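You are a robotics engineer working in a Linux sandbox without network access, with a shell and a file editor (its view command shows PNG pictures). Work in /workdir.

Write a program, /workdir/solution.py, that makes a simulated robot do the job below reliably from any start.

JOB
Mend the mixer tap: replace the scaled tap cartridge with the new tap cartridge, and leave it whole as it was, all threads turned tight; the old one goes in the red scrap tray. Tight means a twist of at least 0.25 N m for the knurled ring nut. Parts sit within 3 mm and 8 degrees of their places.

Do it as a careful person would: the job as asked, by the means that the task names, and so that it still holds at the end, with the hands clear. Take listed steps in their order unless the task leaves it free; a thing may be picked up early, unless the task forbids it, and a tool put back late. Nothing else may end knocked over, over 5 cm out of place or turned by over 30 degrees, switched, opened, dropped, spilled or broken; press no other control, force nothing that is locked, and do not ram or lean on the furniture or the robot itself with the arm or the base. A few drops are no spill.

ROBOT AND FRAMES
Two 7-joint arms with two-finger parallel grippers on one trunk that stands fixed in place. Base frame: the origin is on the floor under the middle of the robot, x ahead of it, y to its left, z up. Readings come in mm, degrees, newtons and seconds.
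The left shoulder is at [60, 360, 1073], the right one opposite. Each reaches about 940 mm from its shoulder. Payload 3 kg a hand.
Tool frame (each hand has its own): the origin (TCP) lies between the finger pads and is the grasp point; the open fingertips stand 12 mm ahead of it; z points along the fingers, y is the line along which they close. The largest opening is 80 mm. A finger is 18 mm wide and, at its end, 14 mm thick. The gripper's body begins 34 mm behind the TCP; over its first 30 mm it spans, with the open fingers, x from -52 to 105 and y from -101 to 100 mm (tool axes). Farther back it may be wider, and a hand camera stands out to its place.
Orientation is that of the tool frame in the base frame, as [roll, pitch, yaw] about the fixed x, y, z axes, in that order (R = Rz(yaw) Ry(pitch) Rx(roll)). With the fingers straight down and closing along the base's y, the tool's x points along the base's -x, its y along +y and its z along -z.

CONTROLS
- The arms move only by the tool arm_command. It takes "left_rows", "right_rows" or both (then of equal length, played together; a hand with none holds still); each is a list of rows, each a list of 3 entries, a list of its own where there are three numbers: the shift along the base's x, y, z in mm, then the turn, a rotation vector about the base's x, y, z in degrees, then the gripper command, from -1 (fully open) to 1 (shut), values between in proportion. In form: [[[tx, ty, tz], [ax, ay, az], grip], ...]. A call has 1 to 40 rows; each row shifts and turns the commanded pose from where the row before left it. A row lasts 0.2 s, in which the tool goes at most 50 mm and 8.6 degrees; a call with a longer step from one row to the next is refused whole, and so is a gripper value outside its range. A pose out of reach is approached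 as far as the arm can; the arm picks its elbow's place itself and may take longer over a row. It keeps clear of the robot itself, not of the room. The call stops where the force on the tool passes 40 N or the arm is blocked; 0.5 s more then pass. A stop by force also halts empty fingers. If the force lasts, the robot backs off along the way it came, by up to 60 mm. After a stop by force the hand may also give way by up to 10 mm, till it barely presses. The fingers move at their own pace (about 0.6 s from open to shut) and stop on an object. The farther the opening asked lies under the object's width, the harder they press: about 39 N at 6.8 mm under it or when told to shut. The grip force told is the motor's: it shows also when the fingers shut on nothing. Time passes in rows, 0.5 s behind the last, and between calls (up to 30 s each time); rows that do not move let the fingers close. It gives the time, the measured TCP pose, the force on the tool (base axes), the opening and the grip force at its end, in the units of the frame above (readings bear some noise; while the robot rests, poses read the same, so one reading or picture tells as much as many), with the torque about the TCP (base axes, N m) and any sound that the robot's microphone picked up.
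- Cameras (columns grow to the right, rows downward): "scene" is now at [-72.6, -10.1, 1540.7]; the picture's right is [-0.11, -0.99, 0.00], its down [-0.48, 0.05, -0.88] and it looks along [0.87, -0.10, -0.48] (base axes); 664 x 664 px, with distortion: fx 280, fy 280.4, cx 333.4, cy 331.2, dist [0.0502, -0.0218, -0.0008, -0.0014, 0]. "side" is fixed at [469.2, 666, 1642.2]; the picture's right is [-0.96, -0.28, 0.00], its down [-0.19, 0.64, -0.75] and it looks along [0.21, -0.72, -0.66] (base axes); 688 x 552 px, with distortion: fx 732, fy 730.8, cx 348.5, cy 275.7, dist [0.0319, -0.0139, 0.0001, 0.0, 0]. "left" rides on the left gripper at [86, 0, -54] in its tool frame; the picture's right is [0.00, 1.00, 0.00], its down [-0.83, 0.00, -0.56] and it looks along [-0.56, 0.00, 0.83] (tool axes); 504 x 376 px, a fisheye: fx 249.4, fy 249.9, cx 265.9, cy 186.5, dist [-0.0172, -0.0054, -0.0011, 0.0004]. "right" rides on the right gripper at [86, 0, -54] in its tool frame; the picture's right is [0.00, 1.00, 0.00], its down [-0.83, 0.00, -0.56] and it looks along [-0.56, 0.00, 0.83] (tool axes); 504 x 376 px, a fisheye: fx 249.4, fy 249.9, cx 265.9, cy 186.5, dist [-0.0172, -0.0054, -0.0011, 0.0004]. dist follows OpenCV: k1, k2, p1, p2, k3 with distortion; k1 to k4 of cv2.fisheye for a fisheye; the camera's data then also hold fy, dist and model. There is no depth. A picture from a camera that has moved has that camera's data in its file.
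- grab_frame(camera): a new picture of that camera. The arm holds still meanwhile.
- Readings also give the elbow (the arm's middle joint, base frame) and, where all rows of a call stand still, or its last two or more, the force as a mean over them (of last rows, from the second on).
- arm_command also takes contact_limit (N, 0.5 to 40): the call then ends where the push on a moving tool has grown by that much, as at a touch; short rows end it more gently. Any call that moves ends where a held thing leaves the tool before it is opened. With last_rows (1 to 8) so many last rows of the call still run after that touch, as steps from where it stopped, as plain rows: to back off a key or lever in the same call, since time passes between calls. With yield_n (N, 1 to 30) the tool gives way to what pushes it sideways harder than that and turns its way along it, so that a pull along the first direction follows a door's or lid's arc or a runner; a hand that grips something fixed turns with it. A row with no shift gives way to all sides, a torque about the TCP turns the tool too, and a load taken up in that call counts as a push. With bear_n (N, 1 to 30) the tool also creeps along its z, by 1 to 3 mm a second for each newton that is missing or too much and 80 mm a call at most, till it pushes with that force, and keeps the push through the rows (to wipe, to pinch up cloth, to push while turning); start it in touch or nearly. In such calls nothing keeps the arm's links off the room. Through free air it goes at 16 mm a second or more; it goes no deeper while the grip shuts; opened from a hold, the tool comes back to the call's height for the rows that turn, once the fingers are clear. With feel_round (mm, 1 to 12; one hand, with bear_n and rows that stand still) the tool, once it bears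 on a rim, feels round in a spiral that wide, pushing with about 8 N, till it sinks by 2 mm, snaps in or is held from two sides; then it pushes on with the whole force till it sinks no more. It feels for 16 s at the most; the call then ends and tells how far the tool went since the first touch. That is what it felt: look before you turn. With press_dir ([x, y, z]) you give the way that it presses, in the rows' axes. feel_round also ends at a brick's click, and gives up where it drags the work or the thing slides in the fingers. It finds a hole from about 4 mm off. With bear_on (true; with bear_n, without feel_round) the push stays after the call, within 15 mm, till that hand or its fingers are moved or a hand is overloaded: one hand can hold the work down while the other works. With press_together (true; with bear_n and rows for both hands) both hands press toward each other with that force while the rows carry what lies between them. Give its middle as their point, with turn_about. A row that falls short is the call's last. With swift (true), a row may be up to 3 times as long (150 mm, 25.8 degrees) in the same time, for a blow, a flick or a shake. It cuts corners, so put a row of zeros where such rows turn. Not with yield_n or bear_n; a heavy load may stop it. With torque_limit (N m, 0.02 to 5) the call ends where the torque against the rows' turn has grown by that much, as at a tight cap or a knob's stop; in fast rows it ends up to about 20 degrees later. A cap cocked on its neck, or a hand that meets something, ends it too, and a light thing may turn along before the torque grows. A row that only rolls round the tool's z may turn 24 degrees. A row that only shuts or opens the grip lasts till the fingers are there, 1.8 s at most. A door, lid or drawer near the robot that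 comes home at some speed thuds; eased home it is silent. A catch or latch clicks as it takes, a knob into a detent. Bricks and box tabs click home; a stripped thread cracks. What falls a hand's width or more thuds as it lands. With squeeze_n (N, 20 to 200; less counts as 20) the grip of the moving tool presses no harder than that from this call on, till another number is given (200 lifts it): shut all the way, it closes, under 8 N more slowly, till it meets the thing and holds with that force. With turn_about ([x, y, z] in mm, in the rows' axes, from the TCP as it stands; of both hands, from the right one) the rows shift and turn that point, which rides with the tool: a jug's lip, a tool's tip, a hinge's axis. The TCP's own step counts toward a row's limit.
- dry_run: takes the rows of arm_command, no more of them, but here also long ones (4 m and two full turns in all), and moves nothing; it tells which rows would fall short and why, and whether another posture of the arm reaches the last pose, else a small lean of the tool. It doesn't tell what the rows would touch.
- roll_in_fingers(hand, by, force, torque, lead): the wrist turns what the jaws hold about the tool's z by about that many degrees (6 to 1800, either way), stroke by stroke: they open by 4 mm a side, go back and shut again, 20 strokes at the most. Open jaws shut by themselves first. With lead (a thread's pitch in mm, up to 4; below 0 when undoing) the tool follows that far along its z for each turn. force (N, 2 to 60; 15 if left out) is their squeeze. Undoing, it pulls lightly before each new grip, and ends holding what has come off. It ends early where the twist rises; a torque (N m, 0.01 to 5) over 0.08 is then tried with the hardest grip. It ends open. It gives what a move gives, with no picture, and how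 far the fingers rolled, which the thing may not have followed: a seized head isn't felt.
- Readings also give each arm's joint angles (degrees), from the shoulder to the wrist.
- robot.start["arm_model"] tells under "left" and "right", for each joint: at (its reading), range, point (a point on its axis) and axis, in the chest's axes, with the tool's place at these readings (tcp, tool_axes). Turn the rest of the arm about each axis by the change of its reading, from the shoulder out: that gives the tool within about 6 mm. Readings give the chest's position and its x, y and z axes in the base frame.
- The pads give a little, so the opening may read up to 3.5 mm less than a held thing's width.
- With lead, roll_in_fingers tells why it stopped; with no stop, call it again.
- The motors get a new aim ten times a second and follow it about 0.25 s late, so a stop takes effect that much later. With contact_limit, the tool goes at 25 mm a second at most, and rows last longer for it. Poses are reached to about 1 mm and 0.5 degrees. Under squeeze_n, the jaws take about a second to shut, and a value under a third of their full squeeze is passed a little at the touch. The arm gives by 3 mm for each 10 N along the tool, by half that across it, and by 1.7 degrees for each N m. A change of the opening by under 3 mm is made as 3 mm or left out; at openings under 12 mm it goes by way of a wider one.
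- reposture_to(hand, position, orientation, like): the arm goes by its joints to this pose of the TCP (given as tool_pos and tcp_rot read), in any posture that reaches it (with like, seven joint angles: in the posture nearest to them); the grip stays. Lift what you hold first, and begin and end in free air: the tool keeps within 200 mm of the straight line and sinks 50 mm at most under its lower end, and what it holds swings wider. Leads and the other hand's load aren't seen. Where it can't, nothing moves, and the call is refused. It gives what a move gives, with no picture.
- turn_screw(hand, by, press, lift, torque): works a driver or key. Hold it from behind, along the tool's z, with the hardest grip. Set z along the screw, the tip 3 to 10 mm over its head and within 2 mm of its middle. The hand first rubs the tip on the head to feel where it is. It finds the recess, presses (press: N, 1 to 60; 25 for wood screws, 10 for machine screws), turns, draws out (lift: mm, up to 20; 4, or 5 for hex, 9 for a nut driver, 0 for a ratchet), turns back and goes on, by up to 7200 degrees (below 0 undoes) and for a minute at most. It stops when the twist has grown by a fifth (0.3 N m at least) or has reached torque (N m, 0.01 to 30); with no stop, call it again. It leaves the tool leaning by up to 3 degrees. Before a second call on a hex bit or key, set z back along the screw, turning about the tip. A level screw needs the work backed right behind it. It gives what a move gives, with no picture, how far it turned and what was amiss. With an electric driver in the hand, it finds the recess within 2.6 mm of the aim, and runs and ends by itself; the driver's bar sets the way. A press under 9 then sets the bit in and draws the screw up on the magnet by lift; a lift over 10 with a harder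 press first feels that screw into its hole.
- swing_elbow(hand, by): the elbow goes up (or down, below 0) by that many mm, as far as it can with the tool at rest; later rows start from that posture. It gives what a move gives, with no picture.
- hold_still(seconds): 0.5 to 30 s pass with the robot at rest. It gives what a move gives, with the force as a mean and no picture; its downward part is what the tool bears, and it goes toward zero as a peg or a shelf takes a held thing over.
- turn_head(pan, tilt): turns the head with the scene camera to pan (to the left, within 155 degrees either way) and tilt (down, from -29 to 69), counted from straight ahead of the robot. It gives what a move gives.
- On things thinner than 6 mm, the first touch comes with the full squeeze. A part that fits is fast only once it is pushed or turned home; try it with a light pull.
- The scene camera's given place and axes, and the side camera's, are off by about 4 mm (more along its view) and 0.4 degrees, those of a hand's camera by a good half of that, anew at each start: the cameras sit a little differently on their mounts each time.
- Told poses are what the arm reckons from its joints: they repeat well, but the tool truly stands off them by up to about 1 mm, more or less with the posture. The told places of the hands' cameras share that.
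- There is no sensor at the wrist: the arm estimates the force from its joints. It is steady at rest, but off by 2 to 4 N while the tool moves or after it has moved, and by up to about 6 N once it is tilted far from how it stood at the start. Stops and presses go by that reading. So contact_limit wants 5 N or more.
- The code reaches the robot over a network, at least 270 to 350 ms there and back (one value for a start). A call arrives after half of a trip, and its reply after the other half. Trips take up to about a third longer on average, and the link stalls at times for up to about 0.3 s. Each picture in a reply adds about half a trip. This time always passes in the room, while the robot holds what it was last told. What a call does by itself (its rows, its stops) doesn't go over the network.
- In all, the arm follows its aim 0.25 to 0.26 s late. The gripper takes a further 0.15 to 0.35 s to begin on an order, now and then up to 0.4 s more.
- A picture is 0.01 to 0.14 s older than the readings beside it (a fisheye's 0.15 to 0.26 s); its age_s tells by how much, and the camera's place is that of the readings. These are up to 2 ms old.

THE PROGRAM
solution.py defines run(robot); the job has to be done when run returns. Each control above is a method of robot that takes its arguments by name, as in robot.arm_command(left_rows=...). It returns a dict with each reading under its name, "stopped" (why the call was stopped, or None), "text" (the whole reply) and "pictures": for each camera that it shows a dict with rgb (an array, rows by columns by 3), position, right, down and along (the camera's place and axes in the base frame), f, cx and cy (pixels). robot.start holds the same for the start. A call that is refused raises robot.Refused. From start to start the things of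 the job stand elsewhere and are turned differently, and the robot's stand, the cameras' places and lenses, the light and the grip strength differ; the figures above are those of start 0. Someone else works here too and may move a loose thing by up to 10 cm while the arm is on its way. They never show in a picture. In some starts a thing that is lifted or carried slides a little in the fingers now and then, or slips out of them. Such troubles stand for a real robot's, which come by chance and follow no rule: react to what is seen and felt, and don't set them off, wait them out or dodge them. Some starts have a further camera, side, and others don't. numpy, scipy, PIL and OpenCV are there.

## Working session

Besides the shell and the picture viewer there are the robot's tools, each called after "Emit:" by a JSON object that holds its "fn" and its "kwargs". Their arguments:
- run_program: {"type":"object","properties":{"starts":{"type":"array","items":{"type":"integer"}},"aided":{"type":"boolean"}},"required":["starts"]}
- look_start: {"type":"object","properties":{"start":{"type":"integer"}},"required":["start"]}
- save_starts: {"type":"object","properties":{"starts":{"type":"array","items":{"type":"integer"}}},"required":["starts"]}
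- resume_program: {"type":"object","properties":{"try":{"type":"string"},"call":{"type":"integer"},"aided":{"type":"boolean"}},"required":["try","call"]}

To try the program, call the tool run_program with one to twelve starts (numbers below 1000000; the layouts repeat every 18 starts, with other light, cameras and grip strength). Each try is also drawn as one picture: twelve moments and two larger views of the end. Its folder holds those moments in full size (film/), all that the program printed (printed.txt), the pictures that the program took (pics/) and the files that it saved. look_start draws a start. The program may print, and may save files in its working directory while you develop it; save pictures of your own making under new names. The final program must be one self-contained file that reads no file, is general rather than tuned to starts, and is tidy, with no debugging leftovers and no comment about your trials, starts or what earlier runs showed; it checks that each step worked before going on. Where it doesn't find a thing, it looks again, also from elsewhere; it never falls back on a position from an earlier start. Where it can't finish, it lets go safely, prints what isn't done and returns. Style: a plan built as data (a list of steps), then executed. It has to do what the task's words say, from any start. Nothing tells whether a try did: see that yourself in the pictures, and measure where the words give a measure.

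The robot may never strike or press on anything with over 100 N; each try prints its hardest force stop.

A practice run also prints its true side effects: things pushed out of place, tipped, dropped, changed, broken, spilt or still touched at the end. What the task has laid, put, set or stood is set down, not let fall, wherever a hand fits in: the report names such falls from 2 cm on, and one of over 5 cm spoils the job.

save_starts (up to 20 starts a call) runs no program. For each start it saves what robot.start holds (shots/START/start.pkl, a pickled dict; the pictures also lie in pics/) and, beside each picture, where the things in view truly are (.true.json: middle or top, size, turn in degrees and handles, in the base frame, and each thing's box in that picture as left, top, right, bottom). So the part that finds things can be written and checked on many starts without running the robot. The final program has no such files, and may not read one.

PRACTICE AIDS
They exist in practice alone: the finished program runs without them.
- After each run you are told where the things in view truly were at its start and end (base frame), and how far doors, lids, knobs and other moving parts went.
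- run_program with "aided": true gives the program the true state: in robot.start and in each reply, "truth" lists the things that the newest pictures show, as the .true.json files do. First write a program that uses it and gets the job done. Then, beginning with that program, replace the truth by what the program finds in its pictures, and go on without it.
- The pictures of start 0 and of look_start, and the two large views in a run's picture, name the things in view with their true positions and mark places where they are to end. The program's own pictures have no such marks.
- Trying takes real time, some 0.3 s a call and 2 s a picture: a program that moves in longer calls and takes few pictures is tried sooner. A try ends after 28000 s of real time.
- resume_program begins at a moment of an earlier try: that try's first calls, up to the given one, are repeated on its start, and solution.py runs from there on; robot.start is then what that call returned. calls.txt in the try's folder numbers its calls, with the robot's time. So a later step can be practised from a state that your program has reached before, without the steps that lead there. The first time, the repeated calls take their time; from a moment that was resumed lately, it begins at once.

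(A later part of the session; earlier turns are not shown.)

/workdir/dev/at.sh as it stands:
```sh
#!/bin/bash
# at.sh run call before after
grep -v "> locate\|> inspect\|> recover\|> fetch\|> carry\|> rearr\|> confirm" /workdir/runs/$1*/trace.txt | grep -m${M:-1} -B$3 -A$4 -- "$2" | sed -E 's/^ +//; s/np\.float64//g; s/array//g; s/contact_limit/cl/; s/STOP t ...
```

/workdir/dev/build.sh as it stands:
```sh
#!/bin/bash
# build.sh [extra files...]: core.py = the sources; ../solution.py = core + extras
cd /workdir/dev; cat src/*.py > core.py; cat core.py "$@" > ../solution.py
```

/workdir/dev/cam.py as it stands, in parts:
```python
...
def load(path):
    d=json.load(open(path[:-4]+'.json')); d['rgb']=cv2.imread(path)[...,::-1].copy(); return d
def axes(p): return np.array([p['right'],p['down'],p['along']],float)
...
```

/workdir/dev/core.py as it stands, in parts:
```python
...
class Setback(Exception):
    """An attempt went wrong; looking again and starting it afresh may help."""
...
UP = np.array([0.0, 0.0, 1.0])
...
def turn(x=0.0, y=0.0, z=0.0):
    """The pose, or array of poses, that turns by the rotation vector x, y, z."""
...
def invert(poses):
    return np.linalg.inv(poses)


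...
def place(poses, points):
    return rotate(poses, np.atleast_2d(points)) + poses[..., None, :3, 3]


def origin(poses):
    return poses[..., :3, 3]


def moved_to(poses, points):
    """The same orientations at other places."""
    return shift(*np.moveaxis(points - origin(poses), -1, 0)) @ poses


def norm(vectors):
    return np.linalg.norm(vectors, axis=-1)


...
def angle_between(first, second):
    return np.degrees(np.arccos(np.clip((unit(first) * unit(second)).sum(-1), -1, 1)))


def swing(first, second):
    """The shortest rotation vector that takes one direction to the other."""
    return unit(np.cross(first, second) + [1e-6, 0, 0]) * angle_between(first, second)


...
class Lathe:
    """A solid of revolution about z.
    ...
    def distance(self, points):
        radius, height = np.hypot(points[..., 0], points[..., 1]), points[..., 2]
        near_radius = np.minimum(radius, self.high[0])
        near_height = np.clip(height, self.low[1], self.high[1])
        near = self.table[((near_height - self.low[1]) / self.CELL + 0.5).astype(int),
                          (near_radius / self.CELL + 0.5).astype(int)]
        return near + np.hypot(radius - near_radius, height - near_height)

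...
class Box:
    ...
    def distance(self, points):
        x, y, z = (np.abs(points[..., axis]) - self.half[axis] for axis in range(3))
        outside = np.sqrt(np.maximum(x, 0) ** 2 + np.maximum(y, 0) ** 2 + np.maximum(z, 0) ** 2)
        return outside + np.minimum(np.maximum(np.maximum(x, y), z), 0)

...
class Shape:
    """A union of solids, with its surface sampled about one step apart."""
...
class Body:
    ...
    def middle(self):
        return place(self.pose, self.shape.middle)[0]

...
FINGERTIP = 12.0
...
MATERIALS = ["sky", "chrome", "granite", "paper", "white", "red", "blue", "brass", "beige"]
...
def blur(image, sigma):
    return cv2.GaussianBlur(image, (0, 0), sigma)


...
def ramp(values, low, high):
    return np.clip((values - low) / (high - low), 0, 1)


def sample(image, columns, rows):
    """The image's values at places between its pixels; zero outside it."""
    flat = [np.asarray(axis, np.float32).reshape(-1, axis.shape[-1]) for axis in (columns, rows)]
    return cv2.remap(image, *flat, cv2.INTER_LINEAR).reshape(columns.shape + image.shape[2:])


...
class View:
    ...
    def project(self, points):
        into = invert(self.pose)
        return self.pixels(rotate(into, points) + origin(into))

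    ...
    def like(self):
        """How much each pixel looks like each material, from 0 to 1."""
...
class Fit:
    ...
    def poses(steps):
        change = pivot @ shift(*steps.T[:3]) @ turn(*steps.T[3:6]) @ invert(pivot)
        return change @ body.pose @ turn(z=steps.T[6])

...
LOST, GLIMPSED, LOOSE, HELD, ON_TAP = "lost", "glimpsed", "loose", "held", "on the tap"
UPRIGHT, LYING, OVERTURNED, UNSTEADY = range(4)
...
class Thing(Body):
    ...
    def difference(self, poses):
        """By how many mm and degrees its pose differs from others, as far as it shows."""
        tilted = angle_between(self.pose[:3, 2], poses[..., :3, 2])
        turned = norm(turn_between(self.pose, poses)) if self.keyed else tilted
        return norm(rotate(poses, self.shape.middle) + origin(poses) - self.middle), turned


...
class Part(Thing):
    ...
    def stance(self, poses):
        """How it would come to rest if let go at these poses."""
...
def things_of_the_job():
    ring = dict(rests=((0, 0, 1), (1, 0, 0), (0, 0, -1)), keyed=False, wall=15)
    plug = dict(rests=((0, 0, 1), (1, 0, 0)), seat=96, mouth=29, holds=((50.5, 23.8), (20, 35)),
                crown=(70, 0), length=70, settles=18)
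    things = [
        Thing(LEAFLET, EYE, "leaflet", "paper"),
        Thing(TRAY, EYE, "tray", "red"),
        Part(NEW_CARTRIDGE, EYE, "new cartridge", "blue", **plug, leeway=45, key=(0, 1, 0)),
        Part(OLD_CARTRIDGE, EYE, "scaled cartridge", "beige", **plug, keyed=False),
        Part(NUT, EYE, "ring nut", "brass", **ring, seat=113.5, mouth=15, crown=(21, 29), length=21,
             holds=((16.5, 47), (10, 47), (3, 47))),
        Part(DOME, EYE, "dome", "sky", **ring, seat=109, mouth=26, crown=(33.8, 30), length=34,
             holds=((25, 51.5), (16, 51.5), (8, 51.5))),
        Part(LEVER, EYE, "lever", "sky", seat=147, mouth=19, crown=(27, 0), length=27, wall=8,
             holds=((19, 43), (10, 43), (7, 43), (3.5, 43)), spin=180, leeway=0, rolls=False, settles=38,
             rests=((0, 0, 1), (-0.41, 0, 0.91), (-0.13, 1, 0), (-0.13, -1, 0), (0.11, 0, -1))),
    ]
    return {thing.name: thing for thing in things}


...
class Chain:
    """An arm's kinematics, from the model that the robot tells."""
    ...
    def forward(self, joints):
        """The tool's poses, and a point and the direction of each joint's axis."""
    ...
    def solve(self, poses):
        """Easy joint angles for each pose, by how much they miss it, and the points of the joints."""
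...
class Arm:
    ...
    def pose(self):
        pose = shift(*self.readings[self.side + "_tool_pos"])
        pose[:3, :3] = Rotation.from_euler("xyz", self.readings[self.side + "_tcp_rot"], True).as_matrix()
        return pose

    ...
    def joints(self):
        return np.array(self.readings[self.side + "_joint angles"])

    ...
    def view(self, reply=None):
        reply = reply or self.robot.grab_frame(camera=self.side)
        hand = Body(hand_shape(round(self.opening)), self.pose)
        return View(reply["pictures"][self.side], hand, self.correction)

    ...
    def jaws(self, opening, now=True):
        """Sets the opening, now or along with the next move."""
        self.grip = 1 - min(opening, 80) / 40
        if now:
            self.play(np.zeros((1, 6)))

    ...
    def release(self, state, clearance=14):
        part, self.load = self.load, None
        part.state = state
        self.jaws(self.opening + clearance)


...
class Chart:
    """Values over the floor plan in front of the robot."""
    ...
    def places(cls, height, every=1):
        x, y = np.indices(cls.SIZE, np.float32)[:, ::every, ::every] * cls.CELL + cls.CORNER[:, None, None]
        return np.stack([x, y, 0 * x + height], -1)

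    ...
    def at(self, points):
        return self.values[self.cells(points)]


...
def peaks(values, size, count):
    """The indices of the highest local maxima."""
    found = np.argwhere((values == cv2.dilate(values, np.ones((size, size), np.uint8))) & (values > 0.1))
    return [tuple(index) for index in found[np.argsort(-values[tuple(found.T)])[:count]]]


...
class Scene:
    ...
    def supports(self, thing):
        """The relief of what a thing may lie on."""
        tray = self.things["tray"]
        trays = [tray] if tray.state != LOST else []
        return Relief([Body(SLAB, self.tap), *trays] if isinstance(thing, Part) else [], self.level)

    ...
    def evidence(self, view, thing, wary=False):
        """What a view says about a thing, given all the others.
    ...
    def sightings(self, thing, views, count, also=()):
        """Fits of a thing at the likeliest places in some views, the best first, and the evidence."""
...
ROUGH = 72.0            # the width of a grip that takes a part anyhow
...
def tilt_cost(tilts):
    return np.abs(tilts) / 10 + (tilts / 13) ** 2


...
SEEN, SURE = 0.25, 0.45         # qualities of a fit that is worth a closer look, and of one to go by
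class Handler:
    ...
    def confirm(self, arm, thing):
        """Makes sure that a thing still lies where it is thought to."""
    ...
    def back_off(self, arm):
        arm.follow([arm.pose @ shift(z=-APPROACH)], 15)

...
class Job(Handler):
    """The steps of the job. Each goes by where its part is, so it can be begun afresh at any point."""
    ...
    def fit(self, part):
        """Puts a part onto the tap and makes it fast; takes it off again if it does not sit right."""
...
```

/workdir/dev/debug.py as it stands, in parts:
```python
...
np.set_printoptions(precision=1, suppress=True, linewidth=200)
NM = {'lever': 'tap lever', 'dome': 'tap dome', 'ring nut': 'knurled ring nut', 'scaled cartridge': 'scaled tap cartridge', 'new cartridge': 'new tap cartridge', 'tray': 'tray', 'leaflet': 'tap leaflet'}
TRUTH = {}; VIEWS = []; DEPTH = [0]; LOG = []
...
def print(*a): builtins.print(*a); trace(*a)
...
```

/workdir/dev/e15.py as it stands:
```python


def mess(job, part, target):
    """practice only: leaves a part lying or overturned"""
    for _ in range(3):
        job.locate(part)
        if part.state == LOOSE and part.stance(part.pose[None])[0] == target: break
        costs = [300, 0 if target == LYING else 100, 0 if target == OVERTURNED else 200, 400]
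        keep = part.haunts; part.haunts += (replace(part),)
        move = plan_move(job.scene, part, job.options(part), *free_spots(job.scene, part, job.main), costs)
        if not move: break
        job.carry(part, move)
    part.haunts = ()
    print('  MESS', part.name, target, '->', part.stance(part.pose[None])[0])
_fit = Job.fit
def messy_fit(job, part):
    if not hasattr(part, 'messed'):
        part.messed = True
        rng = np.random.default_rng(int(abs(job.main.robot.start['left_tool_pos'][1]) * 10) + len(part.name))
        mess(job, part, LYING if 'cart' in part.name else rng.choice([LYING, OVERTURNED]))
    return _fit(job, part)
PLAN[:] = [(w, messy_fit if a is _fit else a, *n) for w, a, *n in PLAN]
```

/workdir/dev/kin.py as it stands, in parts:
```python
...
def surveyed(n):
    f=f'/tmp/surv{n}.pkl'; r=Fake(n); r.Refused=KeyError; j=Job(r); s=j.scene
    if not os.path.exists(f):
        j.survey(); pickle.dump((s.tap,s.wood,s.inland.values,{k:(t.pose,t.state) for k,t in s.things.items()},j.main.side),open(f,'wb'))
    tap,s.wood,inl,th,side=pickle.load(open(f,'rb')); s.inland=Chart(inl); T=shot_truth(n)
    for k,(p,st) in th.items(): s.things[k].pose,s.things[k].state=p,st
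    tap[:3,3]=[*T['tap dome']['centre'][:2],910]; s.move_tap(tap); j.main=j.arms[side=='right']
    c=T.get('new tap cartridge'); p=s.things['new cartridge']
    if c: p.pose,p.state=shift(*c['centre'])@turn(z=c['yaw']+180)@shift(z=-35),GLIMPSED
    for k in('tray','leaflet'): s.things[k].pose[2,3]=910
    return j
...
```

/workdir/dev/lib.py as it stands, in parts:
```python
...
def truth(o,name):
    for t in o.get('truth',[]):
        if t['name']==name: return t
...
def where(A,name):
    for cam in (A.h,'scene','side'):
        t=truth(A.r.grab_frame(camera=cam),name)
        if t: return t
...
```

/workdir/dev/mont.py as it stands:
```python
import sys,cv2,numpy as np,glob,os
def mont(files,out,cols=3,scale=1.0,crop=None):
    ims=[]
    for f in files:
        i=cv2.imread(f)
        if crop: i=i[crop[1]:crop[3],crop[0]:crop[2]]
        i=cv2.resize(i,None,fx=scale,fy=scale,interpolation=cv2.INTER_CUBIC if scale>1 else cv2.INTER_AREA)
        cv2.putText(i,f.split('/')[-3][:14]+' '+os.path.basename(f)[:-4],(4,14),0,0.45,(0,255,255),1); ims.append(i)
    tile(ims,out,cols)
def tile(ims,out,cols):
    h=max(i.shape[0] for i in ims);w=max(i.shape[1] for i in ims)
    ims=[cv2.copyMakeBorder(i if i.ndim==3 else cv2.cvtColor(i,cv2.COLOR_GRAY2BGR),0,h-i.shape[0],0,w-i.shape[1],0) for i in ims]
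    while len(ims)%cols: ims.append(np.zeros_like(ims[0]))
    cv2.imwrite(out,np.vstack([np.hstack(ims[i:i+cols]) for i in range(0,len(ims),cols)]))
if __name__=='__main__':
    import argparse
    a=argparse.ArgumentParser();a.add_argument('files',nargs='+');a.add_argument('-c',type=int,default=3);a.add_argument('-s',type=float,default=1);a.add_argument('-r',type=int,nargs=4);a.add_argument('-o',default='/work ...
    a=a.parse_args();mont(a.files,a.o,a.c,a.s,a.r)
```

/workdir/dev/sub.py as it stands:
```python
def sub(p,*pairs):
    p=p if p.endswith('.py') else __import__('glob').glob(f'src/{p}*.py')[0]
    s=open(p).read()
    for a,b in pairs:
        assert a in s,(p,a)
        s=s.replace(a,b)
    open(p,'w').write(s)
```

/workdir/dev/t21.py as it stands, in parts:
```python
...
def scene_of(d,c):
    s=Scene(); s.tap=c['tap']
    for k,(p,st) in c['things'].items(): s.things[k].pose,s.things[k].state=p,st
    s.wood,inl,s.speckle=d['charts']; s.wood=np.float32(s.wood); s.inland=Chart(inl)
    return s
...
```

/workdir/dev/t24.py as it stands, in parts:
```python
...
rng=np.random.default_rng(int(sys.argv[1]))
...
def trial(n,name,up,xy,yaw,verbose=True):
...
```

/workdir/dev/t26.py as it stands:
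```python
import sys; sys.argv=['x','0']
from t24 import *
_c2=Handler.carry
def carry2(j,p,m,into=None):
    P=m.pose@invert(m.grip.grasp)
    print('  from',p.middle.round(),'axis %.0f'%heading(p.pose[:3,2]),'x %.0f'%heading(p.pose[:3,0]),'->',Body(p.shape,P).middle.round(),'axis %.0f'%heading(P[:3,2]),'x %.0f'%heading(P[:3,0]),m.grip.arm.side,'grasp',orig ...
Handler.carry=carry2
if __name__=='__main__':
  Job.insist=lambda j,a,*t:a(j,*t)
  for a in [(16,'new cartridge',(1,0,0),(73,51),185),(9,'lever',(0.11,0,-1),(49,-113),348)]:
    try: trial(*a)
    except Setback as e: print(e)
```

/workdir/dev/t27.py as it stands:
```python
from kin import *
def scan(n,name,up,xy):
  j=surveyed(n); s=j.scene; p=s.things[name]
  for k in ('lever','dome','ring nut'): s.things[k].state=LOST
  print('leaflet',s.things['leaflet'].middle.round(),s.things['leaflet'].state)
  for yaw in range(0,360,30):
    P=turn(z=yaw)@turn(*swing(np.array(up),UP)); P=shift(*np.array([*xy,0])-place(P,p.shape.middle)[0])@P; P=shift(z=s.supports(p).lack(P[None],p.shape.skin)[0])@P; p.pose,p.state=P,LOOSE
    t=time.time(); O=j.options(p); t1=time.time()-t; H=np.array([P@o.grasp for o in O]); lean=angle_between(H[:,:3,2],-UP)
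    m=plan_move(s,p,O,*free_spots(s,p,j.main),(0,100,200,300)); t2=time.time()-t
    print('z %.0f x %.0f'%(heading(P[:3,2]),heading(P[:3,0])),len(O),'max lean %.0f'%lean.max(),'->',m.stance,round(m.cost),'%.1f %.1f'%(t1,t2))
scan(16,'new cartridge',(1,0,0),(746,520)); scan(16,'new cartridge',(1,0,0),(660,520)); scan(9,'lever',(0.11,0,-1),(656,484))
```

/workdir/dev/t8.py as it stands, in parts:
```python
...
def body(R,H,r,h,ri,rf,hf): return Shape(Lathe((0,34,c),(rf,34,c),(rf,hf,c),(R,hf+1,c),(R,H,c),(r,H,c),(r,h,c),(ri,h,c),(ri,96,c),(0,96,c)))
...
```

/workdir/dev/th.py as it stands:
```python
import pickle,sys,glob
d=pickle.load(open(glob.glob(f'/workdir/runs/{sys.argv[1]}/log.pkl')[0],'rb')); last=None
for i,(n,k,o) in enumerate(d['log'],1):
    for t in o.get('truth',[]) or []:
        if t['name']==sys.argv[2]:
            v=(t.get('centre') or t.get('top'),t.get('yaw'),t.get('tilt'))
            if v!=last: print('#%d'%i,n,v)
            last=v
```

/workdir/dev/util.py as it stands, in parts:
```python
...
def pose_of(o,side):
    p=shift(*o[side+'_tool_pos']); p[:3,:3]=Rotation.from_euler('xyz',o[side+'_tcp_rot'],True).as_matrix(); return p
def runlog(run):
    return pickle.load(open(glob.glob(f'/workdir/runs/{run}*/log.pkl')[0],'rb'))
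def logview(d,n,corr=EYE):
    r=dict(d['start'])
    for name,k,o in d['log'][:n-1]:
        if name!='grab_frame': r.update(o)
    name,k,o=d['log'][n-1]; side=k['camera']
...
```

```bash
cd /workdir/dev; python3 th.py 025_start24 "new tap cartridge" | head -4;  python3 th.py 025_start34 "new tap cartridge" | head -4; ./at.sh 025_start20 "seat the new" 0 48 | grep -v "^refine\|^fit" | cut -c1-150; python3 - <<'E'
from util import *
d=runlog('025_start24'); 
for n in (118,120):
    o=d['log'][n-1][2]; c=Chain(d['start'],'left'); J=np.array([o['left_joint angles']]); print(J,c.forward(J)[1][0,[3,5,6]].round(), c.solve(pose_of(o,'left')[None])[0].round(), o['left_elbow'])
print(d['log'][119][2]['text'][:300]); print([t for t in d['log'][119][2]['truth'] if 'leaf' in t['name']])
E
```

```text
#1 arm_command ([657.0, -48.0, 945.0], -9.0, 0)
#94 arm_command ([641.0, -67.0, 945.0], -96.0, 0)
#95 arm_command ([636.0, -74.0, 945.0], -99.0, 1)
#96 arm_command ([636.0, -74.0, 945.0], -99.0, 0)
#1 arm_command ([782.0, 35.0, 945.0], 82.0, 0)
#94 arm_command ([761.0, 40.0, 945.0], 54.0, 0)
#95 arm_command ([752.0, 41.0, 945.0], 58.0, 0)
#103 arm_command ([751.0, 42.0, 945.0], 58.0, 0)
seat the new cartridge
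#85 t233 l n11 [483.5, 399.8, 1021.4] yaw 29.9 tilt 0.1 F [-0.3, -1.0, 1.1] w 79.9 
#87 t238 l n18 [484.3, 400.2, 1021.7] yaw -75.0 tilt 0.1 F [-0.9, -0.2, 0.4] w 79.9 
< inspect True new cartridge [487.2 401.7 945.9] tilt 0 yaw 86.1 | TRUE#88 [486.0, 403.0, 945.0] tilt 0 yaw 83.0 loose
plan_move 336 grips 67 spots 2.3s ('right', 'w', 23.8, 'grasp', ([ 0. , 0. , 50.5]), 'picktilt 40', ([499.3, 367.5, 936.9]), 'tilt 40', 'stance', 1, '
> pick new cartridge:loose
#89 t247 l n20 [389.4, 360.4, 1319.2] yaw -0.1 tilt 0.1 F [-0.9, -1.8, -0.8] w 79.9 
#90 t254 r n29 [484.3, 373.2, 995.5] yaw 85.9 tilt 39.8 F [1.4, 2.2, 1.4] w 50.0 
< confirm None new cartridge [486.8 406.2 945.9] tilt 0 yaw 86.3 | TRUE#91 [486.0, 403.0, 945.0] tilt 0 yaw 83.0 loose
#92 t256 r n2 [483.9, 377.0, 996.0] yaw 86.7 tilt 40.1 F [0.3, 1.5, 1.7] w 50.0 
#93 t260 r n12 {'cl': 8} [485.8, 405.4, 961.3] yaw 86.2 tilt 40.0 F [0.5, 3.4, 2.2] w 50.0 
#94 t262 r n1 [486.4, 406.3, 962.7] yaw 86.1 tilt 39.9 F [1.0, 1.3, 4.9] w 22.1 
#95 t267 r n22 [499.5, 366.4, 964.4] yaw -150.1 tilt 39.8 F [0.8, -0.4, 3.1] w 22.1 
#96 t270 r n10 {'cl': 6} [499.9, 367.6, 936.4] yaw -149.7 tilt 39.8 F [0.9, 0.4, 3.0] w 22.1 
#97 t271 r n1 [500.1, 367.6, 936.2] yaw -149.7 tilt 39.8 F [1.0, 0.2, 3.4] w 50.2 
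#98 t273 r n4 [474.6, 353.1, 970.0] yaw -149.7 tilt 40.0 F [1.3, -0.2, 2.3] w 50.2 
#99 t281 r n37 [390.6, -359.8, 1286.2] yaw -0.2 tilt 0.3 F [-0.6, 0.1, 1.2] w 50.2 
#100 t282 swing_elbow {'hand': 'right', 'by': 25.205991414272148} [390.8, -359.4, 1286.4] [21.2, -39.8, -13.2, 122.2, -8.1, 96.6, 10.2] t: 282.4
#101 t286 l n14 [514.5, 376.0, 1009.3] yaw -0.1 tilt 0.0 F [-1.0, -0.8, 0.8] w 79.9 
#103 t291 l n18 [513.1, 377.3, 1008.1] yaw -105.0 tilt 0.1 F [-2.2, -0.5, 0.5] w 79.9 
< inspect True new cartridge [512.9 372. 928.2] tilt 90 yaw -58.4 | TRUE#104 [512.0, 374.0, 927.0] tilt 90 yaw -59.0 loose
MESS new cartridge 1 -> 1
plan_move 37 grips 67 spots 0.7s ('right', 'w', 23.8, 'grasp', ([ 0. , 0. , 50.5]), 'picktilt 30', ([515.5, 378. , 964.1]), 'tilt 45', 'stance', 0, 'c
> pick new cartridge:loose
#105 t300 l n24 [389.7, 360.8, 1319.4] yaw -0.1 tilt 0.4 F [-0.8, -2.1, 1.0] w 79.9 
#106 t301 swing_elbow {'hand': 'left', 'by': 19.77504769709799} [389.5, 361.2, 1319.3] [-20.6, -37.7, 12.1, 115.9, 7.9, 101.1, -9.7] t: 301.2
#107 t308 r n28 [480.2, 351.4, 966.5] yaw 31.7 tilt 29.9 F [0.7, -0.1, 3.4] w 50.2 
< confirm None new cartridge [513. 372.7 928.3] tilt 90 yaw -59.5 | TRUE#108 [512.0, 374.0, 927.0] tilt 90 yaw -59.0 loose
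#109 t310 r n2 [482.1, 350.4, 967.4] yaw 28.8 tilt 30.4 F [0.4, 0.9, 1.1] w 50.2 
#110 t313 r n12 {'cl': 8} [499.5, 363.1, 927.8] yaw 28.5 tilt 30.2 F [1.1, 1.0, 4.8] w 50.2 
#111 t314 r n2 [500.4, 363.9, 927.8] yaw 28.9 tilt 29.9 F [-0.5, -0.7, 2.2] w 50.2 
#112 t316 r n1 [500.4, 363.9, 927.9] yaw 28.9 tilt 29.9 F [-0.5, -0.9, 2.0] w 22.4 
#113 t322 r n26 [515.1, 379.2, 994.1] yaw -165.0 tilt 45.0 F [1.2, -1.1, 3.4] w 22.4 
#114 t325 r n11 {'cl': 6} [515.2, 377.7, 964.2] yaw -165.1 tilt 45.1 F [1.2, -1.3, 8.0] w 22.4 
#115 t327 r n1 [515.3, 377.9, 962.1] yaw -165.1 tilt 45.1 F [0.9, 0.5, 3.2] w 49.4 
#116 t328 r n4 [484.1, 370.1, 993.1] yaw -165.1 tilt 45.1 F [1.7, -0.5, 3.7] w 49.4 
#117 t336 r n36 [390.9, -360.3, 1286.3] yaw -0.0 tilt 0.2 F [-0.4, 1.1, 1.0] w 49.4 
#118 t340 l n14 [511.0, 375.2, 1025.0] yaw -0.1 tilt 0.3 F [-1.3, -0.6, 0.8] w 79.9 
#120 t345 l n18 [511.5, 375.0, 1024.8] yaw -104.9 tilt 0.3 F [-0.7, -1.6, -1.1] w 79.9 
< inspect True new cartridge [505.7 370.2 945.9] tilt 0 yaw 15.4 | TRUE#121 [505.0, 371.0, 945.0] tilt 0 yaw 20.0 loose
> pick new cartridge:loose
#122 t354 l n25 [504.6, 371.3, 1005.8] yaw 60.4 tilt 0.1 F [-1.5, -1.3, 0.2] w 50.0 
< confirm None new cartridge [506. 371.3 945.9] tilt 0 yaw 20.1 | TRUE#123 [505.0, 371.0, 945.0] tilt 0 yaw 20.0 loose
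[[  8.   41.5  -1.   77.2 -41.4  72.8 -65.9]] [[ 329.  324. 1255.]
 [ 703.  277. 1143.]
 [ 783.  319. 1038.]] [[  9.  41.  -3.  77. -40.  72. -66.]] [328.8, 324.0, 1254.9]
[[  6.2  42.6  -1.6  79.  -42.2  68.2 -65.2]] [[ 333.  333. 1250.]
 [ 703.  303. 1119.]
 [ 784.  342. 1014.]] [[  8.  43.  -4.  79. -41.  67. -66.]] [333.1, 331.9, 1250.0]
t: 330.4
left_tool_pos: [784.7, 406.0, 937.1]
left_tcp_rot: [179.0, -39.8, 90.4]
left_force: [-0.9, -2.8, -0.4]
left_ft_torque: [0.19, -0.2, 0.17]
left_opening: 73.4
left_finger_force: 0.1
left_joint angles: [6.2, 42.6, -1.6, 79.0, -42.2, 68.2, -65.2]
left_elbow: [333.1, 331.9, 1250.0]
right_tool_po
[{'name': 'tap leaflet', 'centre': [978.0, 227.0, 1043.0], 'size': [420.0, 193.0, 265.0], 'yaw': -96.0, 'tilt': 0, 'foot_top_z': [910.0, 1175.0]}]
```

```bash
cd /workdir/dev; python3 - <<'E'
from util import *
d=runlog('025_start24'); o=d['log'][119][2]; c=Chain(d['start'],'left'); print(c.forward(np.array([o['left_joint angles']]))[2][0,5], c.axes[5], Chain(d['start'],'right').axes[5], c.home, Chain(d['start'],'right').home)
D=[]
for run in sorted(glob.glob('/workdir/runs/02[345]*')):
    L=pickle.load(open(run+'/log.pkl','rb'))['log']; w0={}
    for i,(n,k,o) in enumerate(L,1):
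        if n!='arm_command': continue
        h='left' if 'left_rows' in k else 'right'; w=o[h+'_opening']
        if k[h+'_rows'][-1][2]<1 or w<4: w0.pop(h,None); continue
        w0.setdefault(h,w)
        if abs(w-w0[h])>1.2: D.append((os.path.basename(run)[2:],i,w0[h],w,[a for a in k if 'rows' not in a])); w0[h]=w
for x in D: print(*x)
E
```

```text
[0.41 0.7  0.59] [0.21 0.98 0.  ] [-0.38  0.92 -0.  ] [  5.8  -14.52   6.58 100.11   1.63  94.37  12.24] [17.65  1.56  4.76 88.4  -0.14 90.04 22.39]
3_start4 217 42.9 27.6 []
3_start4 243 42.9 23.1 []
3_start4 412 42.6 32.5 []
3_start4 552 42.9 33.0 []
4_start10 63 46.9 11.4 []
4_start4 154 51.2 35.9 []
5_start19 27 51.2 47.6 ['contact_limit']
5_start23 121 46.1 6.4 []
5_start23 396 42.9 32.5 []
5_start34 75 22.6 9.6 ['contact_limit']
5_start34 160 46.6 13.7 []
5_start34 306 42.5 14.1 []
```

```bash
cd /workdir/dev; python3 - <<'E'
from sub import sub
sub('30',('''        """Easy joint angles for each pose, by how much they miss it, and the points of the joints."""''',
'''        """Easy joint angles for each pose, by how much they miss it, and points along the forearm."""'''),
('''        return joints, norm(errors), points
''','''        housing = points[:, 5] - 80 * axes[:, 5]
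        return joints, norm(errors), np.vstack([np.linspace(points[:, 3], points[:, 5], 6), [housing]])
'''),
("abs(self.opening - self.width) > 4:","abs(self.opening - self.width) > 2:"),
('''    def release(self, state, clearance=14):
        part, self.load = self.load, None
        part.state = state
        self.jaws(self.opening + clearance)
''','''    def release(self, clearance=14):
        self.load.state, self.load = GLIMPSED, None
        self.jaws(self.opening + clearance)
'''))
sub('50',('''    joints, misses, knuckles = arm.chain.solve(poses)
    forearm = np.linspace(knuckles[:, 3], knuckles[:, 5], 6)
''','''    joints, misses, forearm = arm.chain.solve(poses)
'''),
('''    costs = tilt_cost(tilt) + 0.5 * slant + np.concatenate([0.4 * (height[0] - height[hold]).clip(0, 10), np.full(len(along), 25)])
''','''    costs = tilt_cost(tilt) + 0.5 * slant + np.concatenate([2 * hold, np.full(len(along), 25)])
'''),
("(np.abs(x) < 11) & (np.abs(y) > widths[:, None] / 2 + 1) & (z < FINGERTIP + 1)","(np.abs(x) < 12) & (np.abs(y) > widths[:, None] / 2 + 1) & (z < FINGERTIP + 3)"))
sub('25',('''    plug = dict(rests=((0, 0, 1), (1, 0, 0)), seat=96, mouth=29, holds=((50.5, 23.8), (20, 35)),
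                crown=(70, 0), length=70, settles=18)
''','''    plug = dict(rests=((0, 0, 1), (1, 0, 0)), seat=96, mouth=29, crown=(70, 0), length=70, settles=18)
'''),
('''"blue", **plug, leeway=45, key=(0, 1, 0)),''','''"blue", **plug, leeway=45, key=(0, 1, 0),
             holds=((50.5, 23.8), (20, 35), (53, 23.8))),'''),
('''"beige", **plug, keyed=False),''','''"beige", **plug, keyed=False,
             holds=((20, 35), (50.5, 23.8), (53, 23.8))),'''))
sub('15',('''OLD_CARTRIDGE = Shape(Lathe(*((*corner, "beige") for corner in (
    (0, 0), (17.5, 0), (17.5, 34), (11.9, 34), (11.9, 47), (5.3, 47), (5.3, 70), (0, 70)))))
''','''OLD_CARTRIDGE = Shape(
    Lathe((0, 0, "beige"), (17.5, 0, "beige"), (17.5, 10, "olive"), (17.5, 34, "olive"),
          (11.9, 34, "beige"), (11.9, 47, "beige"), (5.3, 47, "beige"), (5.3, 70, "beige"), (0, 70, "beige")))
'''))
sub('20',('''    "beige": [(-0.115, 0.03, 0.035), (-0.14, 0.12, 0.03)],
''','''    "beige": [(-0.115, 0.03, 0.035), (-0.14, 0.12, 0.03)],
    "olive": [(-0.05, -0.045, 0.035), (0.03, -0.07, 0.035)],
'''),
('"brass", "beige"]','"brass", "beige", "olive"]'),
('''            white=grey * ramp(brightness, -1.2, -0.5), beige=np.maximum(like["beige"], 0.3 * grey + 0.2 * wood))
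''','''            white=grey * ramp(brightness, -1.2, -0.5),
            beige=np.maximum(like["beige"], 0.3 * grey + 0.2 * wood),
            olive=np.max([like["olive"], like["beige"], 0.5 * wood, 0.3 * grey], 0))
'''),
('''2 * areas[materials != "chrome"].sum()''','''2 * areas[~np.isin(materials, ("chrome", "olive"))].sum()'''))
sub('40',("-fit.score * abs(fit.quality)","-fit.score * max(fit.quality, 0.01)"))
sub('60',('''        shifted, turned = thing.difference(fit.body.pose)
        if fit.quality < 0.8 * SURE:
            thing.state = GLIMPSED
        elif shifted > 2 or turned > 2:
            thing.pose = fit.body.pose
        if thing.state == GLIMPSED or shifted > 10 or turned > 20:
            raise Setback(f"the {thing.name} is not where it was")
        if thing.key and angle_between(place(invert(thing.pose), view.eye)[0] * [1, 1, 0], thing.key) < 55:
''','''        shifted, turned = thing.difference(fit.body.pose)
        slant = np.tan(np.radians(np.clip(angle_between(view.eye - thing.middle, UP), 45, 80)))
        doubt = slant * (2 if arm is self.main else 6)      # only the main hand's camera is calibrated
        if fit.quality < 0.8 * SURE or shifted > doubt + 8 or turned > 20:
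            thing.state = GLIMPSED
            raise Setback(f"the {thing.name} is not where it was")
        if shifted > doubt or turned > doubt:
            thing.pose = fit.body.pose
        eye = place(invert(thing.pose), view.eye)[0] * [1, 1, 0]
        if thing.key and eye @ thing.key > max(45, 0.57 * norm(eye)):
'''),
('''        if part.state != ON_TAP:
            part.state = GLIMPSED
        raise Setback(f"the jaws did not''','''        for thing in self.scene.things.values():
            if thing.state == LOOSE and thing.distance(origin(goal)) < 60:
                thing.state = GLIMPSED
        raise Setback(f"the jaws did not'''),
("arm.release(GLIMPSED)","arm.release()"),
('''        arm.release(LOOSE, move.grip.opening - arm.opening)
        self.back_off(arm)
        if angle_between(part.pose[:3, 2], UP) > 4 or move.grip.width == ROUGH:
            part.state = GLIMPSED
            return
        part.pose = moved_to(turn(*swing(part.pose[:3, 2], UP)) @ part.pose, origin(part.pose))
        part.pose[2, 3] = self.scene.supports(part).at(origin(part.pose))
        self.confirm(arm, part)
''','''        arm.release(move.grip.opening - arm.opening)
        self.back_off(arm)
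        if angle_between(part.pose[:3, 2], UP) < 4 and move.grip.width != ROUGH:
            part.pose = moved_to(turn(*swing(part.pose[:3, 2], UP)) @ part.pose, origin(part.pose))
            part.pose[2, 3], part.state = self.scene.supports(part).at(origin(part.pose)), LOOSE
            self.confirm(arm, part)
'''))
sub('70',('''                arm.release(ON_TAP)
                part.pose = seat
''','''                arm.release()
                part.pose, part.state = seat, ON_TAP
'''))
E
grep -n "solve(" src/*.py | cut -c1-140; ./build.sh debug.py
cat > t30.py <<'E'
# old cartridge: re-run logged searches and confirms
from t21 import *
for run in ('025_start23','025_start34'):
    d=runlog(run); C=[c for c in d['cases'] if c['thing']=='scaled cartridge' and c['kind'] in('locate','confirm','inspect')]; seen=set()
    for c in C:
        if c['n'] in seen: continue
        seen.add(c['n']); s=scene_of(d,c); v=logview(d,c['n'],c['corr']); t=v.truth.get('scaled tap cartridge'); th=s.things['scaled cartridge']
        if not t or len(seen)>22: continue
        F,_=s.sightings(th,[v],3)
        print(run[-2:],c['n'],c['kind'][:3],v.side[0],'|'.join('e%.0f q%.2f s%.0f'%(norm(f.body.middle-t['centre']),f.quality,f.score) for f in F))
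E
timeout 560 python3 t30.py
```

```text
src/30_arm.py:33:    def solve(self, poses):
src/30_arm.py:45:            steps = ease + columns @ np.linalg.solve(rows @ columns + 150 * np.eye(6),
src/30_arm.py:162:        joints = np.vstack([self.chain.solve(self.pose[None])[0], self.joints])
src/50_planning.py:17:    joints, misses, forearm = arm.chain.solve(poses)
src/50_planning.py:44:    wanted = bearing - arm.chain.roll_sign * (arm.chain.solve(poses)[0][1, 6] - arm.joints[6])
src/50_planning.py:189:    joints, misses, _ = arm.chain.solve(shift(*places.T) @ shift(z=100) @ DOWN)
23 95 loc r e217 q-0.41 s46|e201 q-0.09 s32|e227 q-0.11 s21
23 98 loc l e2 q0.59 s33|e792 q-0.34 s-5
23 100 ins l e2 q0.68 s36|e390 q0.00 s0
23 102 ins l e1 q0.97 s50|e1409 q-0.34 s-5
23 105 con r e5 q0.43 s23|e130 q-0.09 s51
23 107 ins r e3 q0.81 s39|e116 q-0.21 s37|e165 q-0.24 s1
23 110 ins r e3 q0.77 s40|e125 q-0.27 s48
23 112 loc r e3 q0.88 s47|e269 q-0.14 s39|e205 q-0.01 s27
23 114 ins r e2 q0.84 s45|e221 q-0.32 s41|e192 q-0.18 s35
23 116 ins r e4 q0.73 s42|e147 q-0.18 s-2
23 118 con r e4 q0.84 s47|e114 q0.04 s27
23 124 loc r e12 q0.67 s38|e265 q-0.06 s36|e290 q-0.10 s7
23 126 ins r e2 q0.95 s57|e33 q0.61 s34|e141 q-0.29 s20
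23 128 ins r e2 q1.04 s52|e218 q0.04 s41
23 130 con r e15 q0.42 s36|e167 q-0.19 s46
23 137 ins r e3 q1.00 s58|e151 q-0.14 s23|e161 q-0.32 s15
23 139 ins r e3 q0.86 s45|e177 q-0.15 s32
23 141 con r e97 q-0.32 s38|e666 q0.00 s0|e216 q-0.31 s-2
23 143 ins r e3 q1.00 s57|e238 q-0.24 s50|e145 q-0.26 s20
23 145 ins r e2 q0.94 s44
23 147 con r e1 q0.81 s41
23 151 ins r e3 q0.80 s42|e180 q0.01 s38
34 84 con l e3 q1.01 s68|e701 q0.00 s0
```

```bash
cd /workdir/dev; cat > t31.py <<'E'
# rank of the true place among the hot spots
from t21 import *
NM = {'lever': 'tap lever', 'dome': 'tap dome', 'ring nut': 'knurled ring nut', 'scaled cartridge': 'scaled tap cartridge', 'new cartridge': 'new tap cartridge', 'tray': 'red scrap tray', 'leaflet': 'tap leaflet'}
R=[]
for run in sorted(glob.glob('/workdir/runs/02[345]*')):
    d=pickle.load(open(run+'/log.pkl','rb')); seen=set()
    for c in d['cases']:
        if c['kind']!='locate' or c['n'] in seen: continue
        seen.add(c['n']); s=scene_of(d,c); v=logview(d,c['n'],c['corr']); t=v.truth.get(NM[c['thing']]); th=s.things[c['thing']]
        if not t or 'centre' not in t: continue
        u,w=v.project(np.array([t['centre']])); 
        if not(0<u[0]<504 and 0<w[0]<376): continue
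        e=s.evidence(v,th,wary=True); places=Chart.places(0,every=3); places[...,2]=s.supports(th).at(places)+min(th.shape.middle[2],25)
        h=ramp(angle_between(v.eye-places,UP),62,48)*sample(np.maximum(e.layers[MATERIALS.index(th.colour)],0),*v.project(places)); h=np.float32(h*(s.inland.at(places)>12)); r=th.shape.radius/18; row=[]
        for k in (0,.7,1):
            P=[places[i] for i in peaks(blur(h,r)-k*blur(h,2.5*r),13,8)]; D=[norm((p-t['centre'])[:2])<.8*th.shape.radius+15 for p in P]
            row.append(np.argmax(D) if any(D) else 9)
        R.append(row)
        if max(row): print(run[-10:],c['n'],c['thing'],*row)
print(len(R),(np.array(R)<3).mean(0),(np.array(R)<1).mean(0))
E
timeout 560 python3 t31.py
```

```text
023_start4 208 lever 1 1 1
023_start4 261 lever 1 1 1
023_start4 416 lever 1 1 1
023_start4 556 lever 1 1 1
024_start4 157 dome 1 2 2
25_start23 95 scaled cartridge 3 3 2
25_start23 112 scaled cartridge 2 2 1
25_start23 124 scaled cartridge 1 1 1
25_start23 155 scaled cartridge 1 1 1
25_start34 258 dome 1 1 1
24 [0.96 0.96 1.  ] [0.58 0.58 0.58]
```

```bash
cd /workdir/dev; python3 - <<'E'
from sub import sub
sub('60',("scene.sightings(thing, [view], 3)","scene.sightings(thing, [view], 4)"))
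E
./build.sh debug.py; (timeout 570 python3 kin.py $(seq 0 17) > /tmp/k1.txt 2>&1; timeout 300 python3 t24.py 13 30 slab >> /tmp/k1.txt 2>&1 ) & timeout 570 python3 t24.py 14 90 > /tmp/k2.txt 2>&1; wait; cut -c1-170 /tmp/k1.txt /tmp/k2.txt
```

```text
0 4s cab 60 [ -6. 259.] +89 [102. 280.] [ 12. 442.] +89
1 5s cab 60 [ -2. 259.] [ 34. 442.] [ 70. 316.]
2 4s cab 60 [-81. 269.] [197. -63.] [ 395. -387.]
3 5s cab 60 [ -6. 345.] [-78. 258.] [ 84. 402.]
4 5s cab 60 [-28. 251.] [ 26. 434.] [-10. 542.]
5 6s cab 60 [  8. 269.] +38 [116. 290.] [ 44. 452.] +38
6 5s cab 60 [ -6. 255.] [ 30. 438.] [102. 258.]
7 5s cab 60 [ -6. 255.] +111 [102. 276.] [ 12. 438.] +111
8 8s cab 60 [ -6. 255.] [ -78. -192.] [ 12. 438.]
9 5s cab 60 [  8. 259.] +66 [116. 334.] [-10. 442.] +66
10 5s cab 60 [  8. 259.] +73 [116. 280.] [-10. 442.] +73
11 5s cab 60 [  8. 259.] +67 [116. 316.] [ 44. 442.] +67
12 5s cab 60 [  8. 255.] +94 [116. 294.] [ 44. 438.] +94
13 5s cab 60 [ -2. 263.] [ -2. 464.] [-110.  248.]
14 5s cab 60 [  8. 255.] +81 [134. 240.] [ 44. 438.] +81
15 4s cab 60 [ -6. 263.] +67 [102. 284.] [ 12. 446.] +67
16 6s cab 60 [ -2. 263.] [ -2. 464.] [ 70. 230.]
17 5s cab 60 [ -6. 259.] [ 48. 442.] [ 84. 316.]
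5 new c (1, 0, 0) [ 45. -30.] 353 FAIL 11s !there is no way to move the n; !there is no way to move the n; !there is no way to move the n; !there is no way to move the n;
5 ring  (0, 0, 1) [106.  -2.] 192 FAIL 17s !there is no way to move the r; !there is no way to move the r; !there is no way to move the r; !there is no way to move the r;
17 lever (0.11, 0, -1) [ 394. -146.] 125 FAIL 397s l h10 6/0>2(180) d0; l h10 1/5>2(180) d0; l h10 2/5>2(180) d0; l h10 1/5>2(180) d0; l h10 1/5>2(180) d0; l h10 1/5>2(18
```

```bash
cd /workdir/dev; sed -i '$d' t27.py; cat >> t27.py <<'E'
if __name__=='__main__': scan(int(sys.argv[1]),sys.argv[2],eval(sys.argv[3]),eval(sys.argv[4]))
E
timeout 200 python3 t27.py 17 lever 0.11,0,-1 680,520; cat > t32.py <<'E'
from t26 import *
Job.insist=lambda j,a,*t:a(j,*t)
try: trial(17,'lever',(0.11,0,-1),(394,-146),125)
except Setback as e: print(e)
E
timeout 200 python3 t32.py
```

```text
leaflet [ 968.  195. 1042.] glimpsed
z -180 x -180 423 max lean 54 -> 2 235 0.5 1.9
z -150 x -150 478 max lean 54 -> 2 234 0.5 1.8
z -120 x -120 585 max lean 56 -> 2 231 0.5 1.3
z -90 x -90 603 max lean 56 -> 2 230 0.5 1.1
z -60 x -60 567 max lean 56 -> 2 230 0.5 1.0
z -30 x -30 520 max lean 56 -> 2 230 0.5 1.0
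z 0 x 0 559 max lean 56 -> 2 231 0.5 1.0
z 30 x 30 617 max lean 56 -> 2 232 0.5 1.2
z 60 x 60 636 max lean 56 -> 2 233 0.5 1.4
z 90 x 90 589 max lean 56 -> 2 236 0.5 2.3
z 120 x 120 511 max lean 54 -> 2 237 0.5 2.4
z 150 x 150 464 max lean 56 -> 2 236 0.5 2.1
  from [848. 543. 924.] axis 34 x 34 -> [692. 484. 930.] axis -60 x -60 left grasp [ 0.  0. 10.] tilts 6 0 stance 2 cost 233
  from [692. 484. 924.] axis -60 x -60 -> [692. 484. 930.] axis -152 x -150 left grasp [ 0.  0. 10.] tilts 1 5 stance 2 cost 245
  from [692. 484. 924.] axis -150 x -150 -> [692. 682. 930.] axis -60 x -75 left grasp [ 0.  0. 10.] tilts 2 5 stance 2 cost 250
  from [692. 682. 924.] axis -75 x -75 -> [674. 484. 930.] axis 28 x 30 left grasp [ 0.  0. 10.] tilts 1 5 stance 2 cost 248
  from [674. 484. 924.] axis 30 x 30 -> [692. 682. 930.] axis 8 x 15 left grasp [ 0.  0. 10.] tilts 1 5 stance 2 cost 250
  from [692. 682. 924.] axis 15 x 15 -> [800. 520. 930.] axis -61 x -60 left grasp [ 0.  0. 10.] tilts 1 5 stance 2 cost 263
  from [800. 520. 924.] axis -60 x -60 -> [692. 484. 934.] axis -105 x 120 left grasp [ 0.  0. 10.] tilts 4 10 stance 2 cost 266
  from [692. 484. 924.] axis 120 x 120 -> [692. 682. 930.] axis -166 x -165 left grasp [ 0.  0. 10.] tilts 1 5 stance 2 cost 262
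the lever would not stand
```

```bash
cd /workdir/dev; python3 - <<'E'
from sub import sub
sub('25',('''        up = poses[..., 2, :3]
        if self.rolls:
            up = np.stack([norm(up[..., :2]), 0 * up[..., 0], up[..., 2]], -1)
        stances = np.where(angle_between(up, UP) <= self.settles, UPRIGHT, UNSTEADY)
        for rest in self.rests[1:]:
            stances[angle_between(up, np.array(rest)) <= 16] = (LYING, UPRIGHT, OVERTURNED)[round(rest[2])]
        return stances
''','''        tilt = angle_between(poses[..., :3, 2], UP)
        lying = (np.abs(tilt - 90) <= 16) & (self.rolls | (np.abs(poses[..., 2, 0] - 0.2) < 0.55))
        return np.select([tilt <= self.settles, lying, tilt > 160], [UPRIGHT, LYING, OVERTURNED], UNSTEADY)
'''))
sub('50',("part.stance(part.pose[None])[0]","part.stance(part.pose)"))
sub('60',("part.stance(part.pose[None])","part.stance(part.pose)"))
E
./build.sh debug.py; timeout 200 python3 t32.py; timeout 200 python3 t27.py 17 lever 0.11,0,-1 680,520 | awk 'NR%2==0';  timeout 200 python3 t27.py 17 lever -0.13,1,0 680,520 | awk 'NR%2==0'
```

```text
  from [848. 543. 924.] axis 34 x 34 -> [692. 484. 942.] axis -120 x 151 left grasp [0. 0. 4.] tilts 54 30 stance 1 cost 175
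  from [692. 484. 926.] axis -119 x 151 -> [692. 484. 937.] axis -120 x 156 left grasp [0. 0. 4.] tilts 25 30 stance 0 cost 76
17 lever (0.11, 0, -1) [ 394 -146] 125 OK 3s l h4 54/30>1(95) d-0; l h4 25/30>0(35) d2
z -180 x -180 423 max lean 54 -> 1 168 0.6 1.6
z -120 x -120 585 max lean 56 -> 1 167 0.5 1.5
z -60 x -60 567 max lean 56 -> 1 168 0.5 1.4
z 0 x 0 559 max lean 56 -> 1 169 0.5 1.3
z 60 x 60 636 max lean 56 -> 1 170 0.5 1.6
z 120 x 120 511 max lean 54 -> 1 169 0.5 1.2
z -83 x 7 35 max lean 45 -> 0 78 0.2 0.4
z -23 x 67 25 max lean 45 -> 0 77 0.2 0.4
z 37 x 127 36 max lean 45 -> 0 76 0.2 0.4
z 97 x -173 33 max lean 30 -> 0 75 0.2 0.5
z 157 x -113 23 max lean 30 -> 0 77 0.2 0.5
z -143 x -53 38 max lean 60 -> 0 78 0.2 0.7
```

```bash
cd /workdir/dev; python3 - <<'E'
s=open('e15.py').read()
s=s.replace("part.pose[None])[0]","part.pose)").replace("    if not hasattr(part, 'messed'):\n        part.messed = True\n","    if not hasattr(part, 'messed') and part.name in ('lever', 'new cartridge'):\n")
s=s.replace("LYING if 'cart' in part.name else rng.choice([LYING, OVERTURNED]))","LYING if 'cart' in part.name else rng.choice([LYING, OVERTURNED])); part.messed = True")
s=s.replace("for _ in range(3):","for _ in range(4):")
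open('e15.py','w').write(s)
E
./build.sh debug.py e15.py; timeout 500 python3 t24.py 15 40
```

```text
1.0
```

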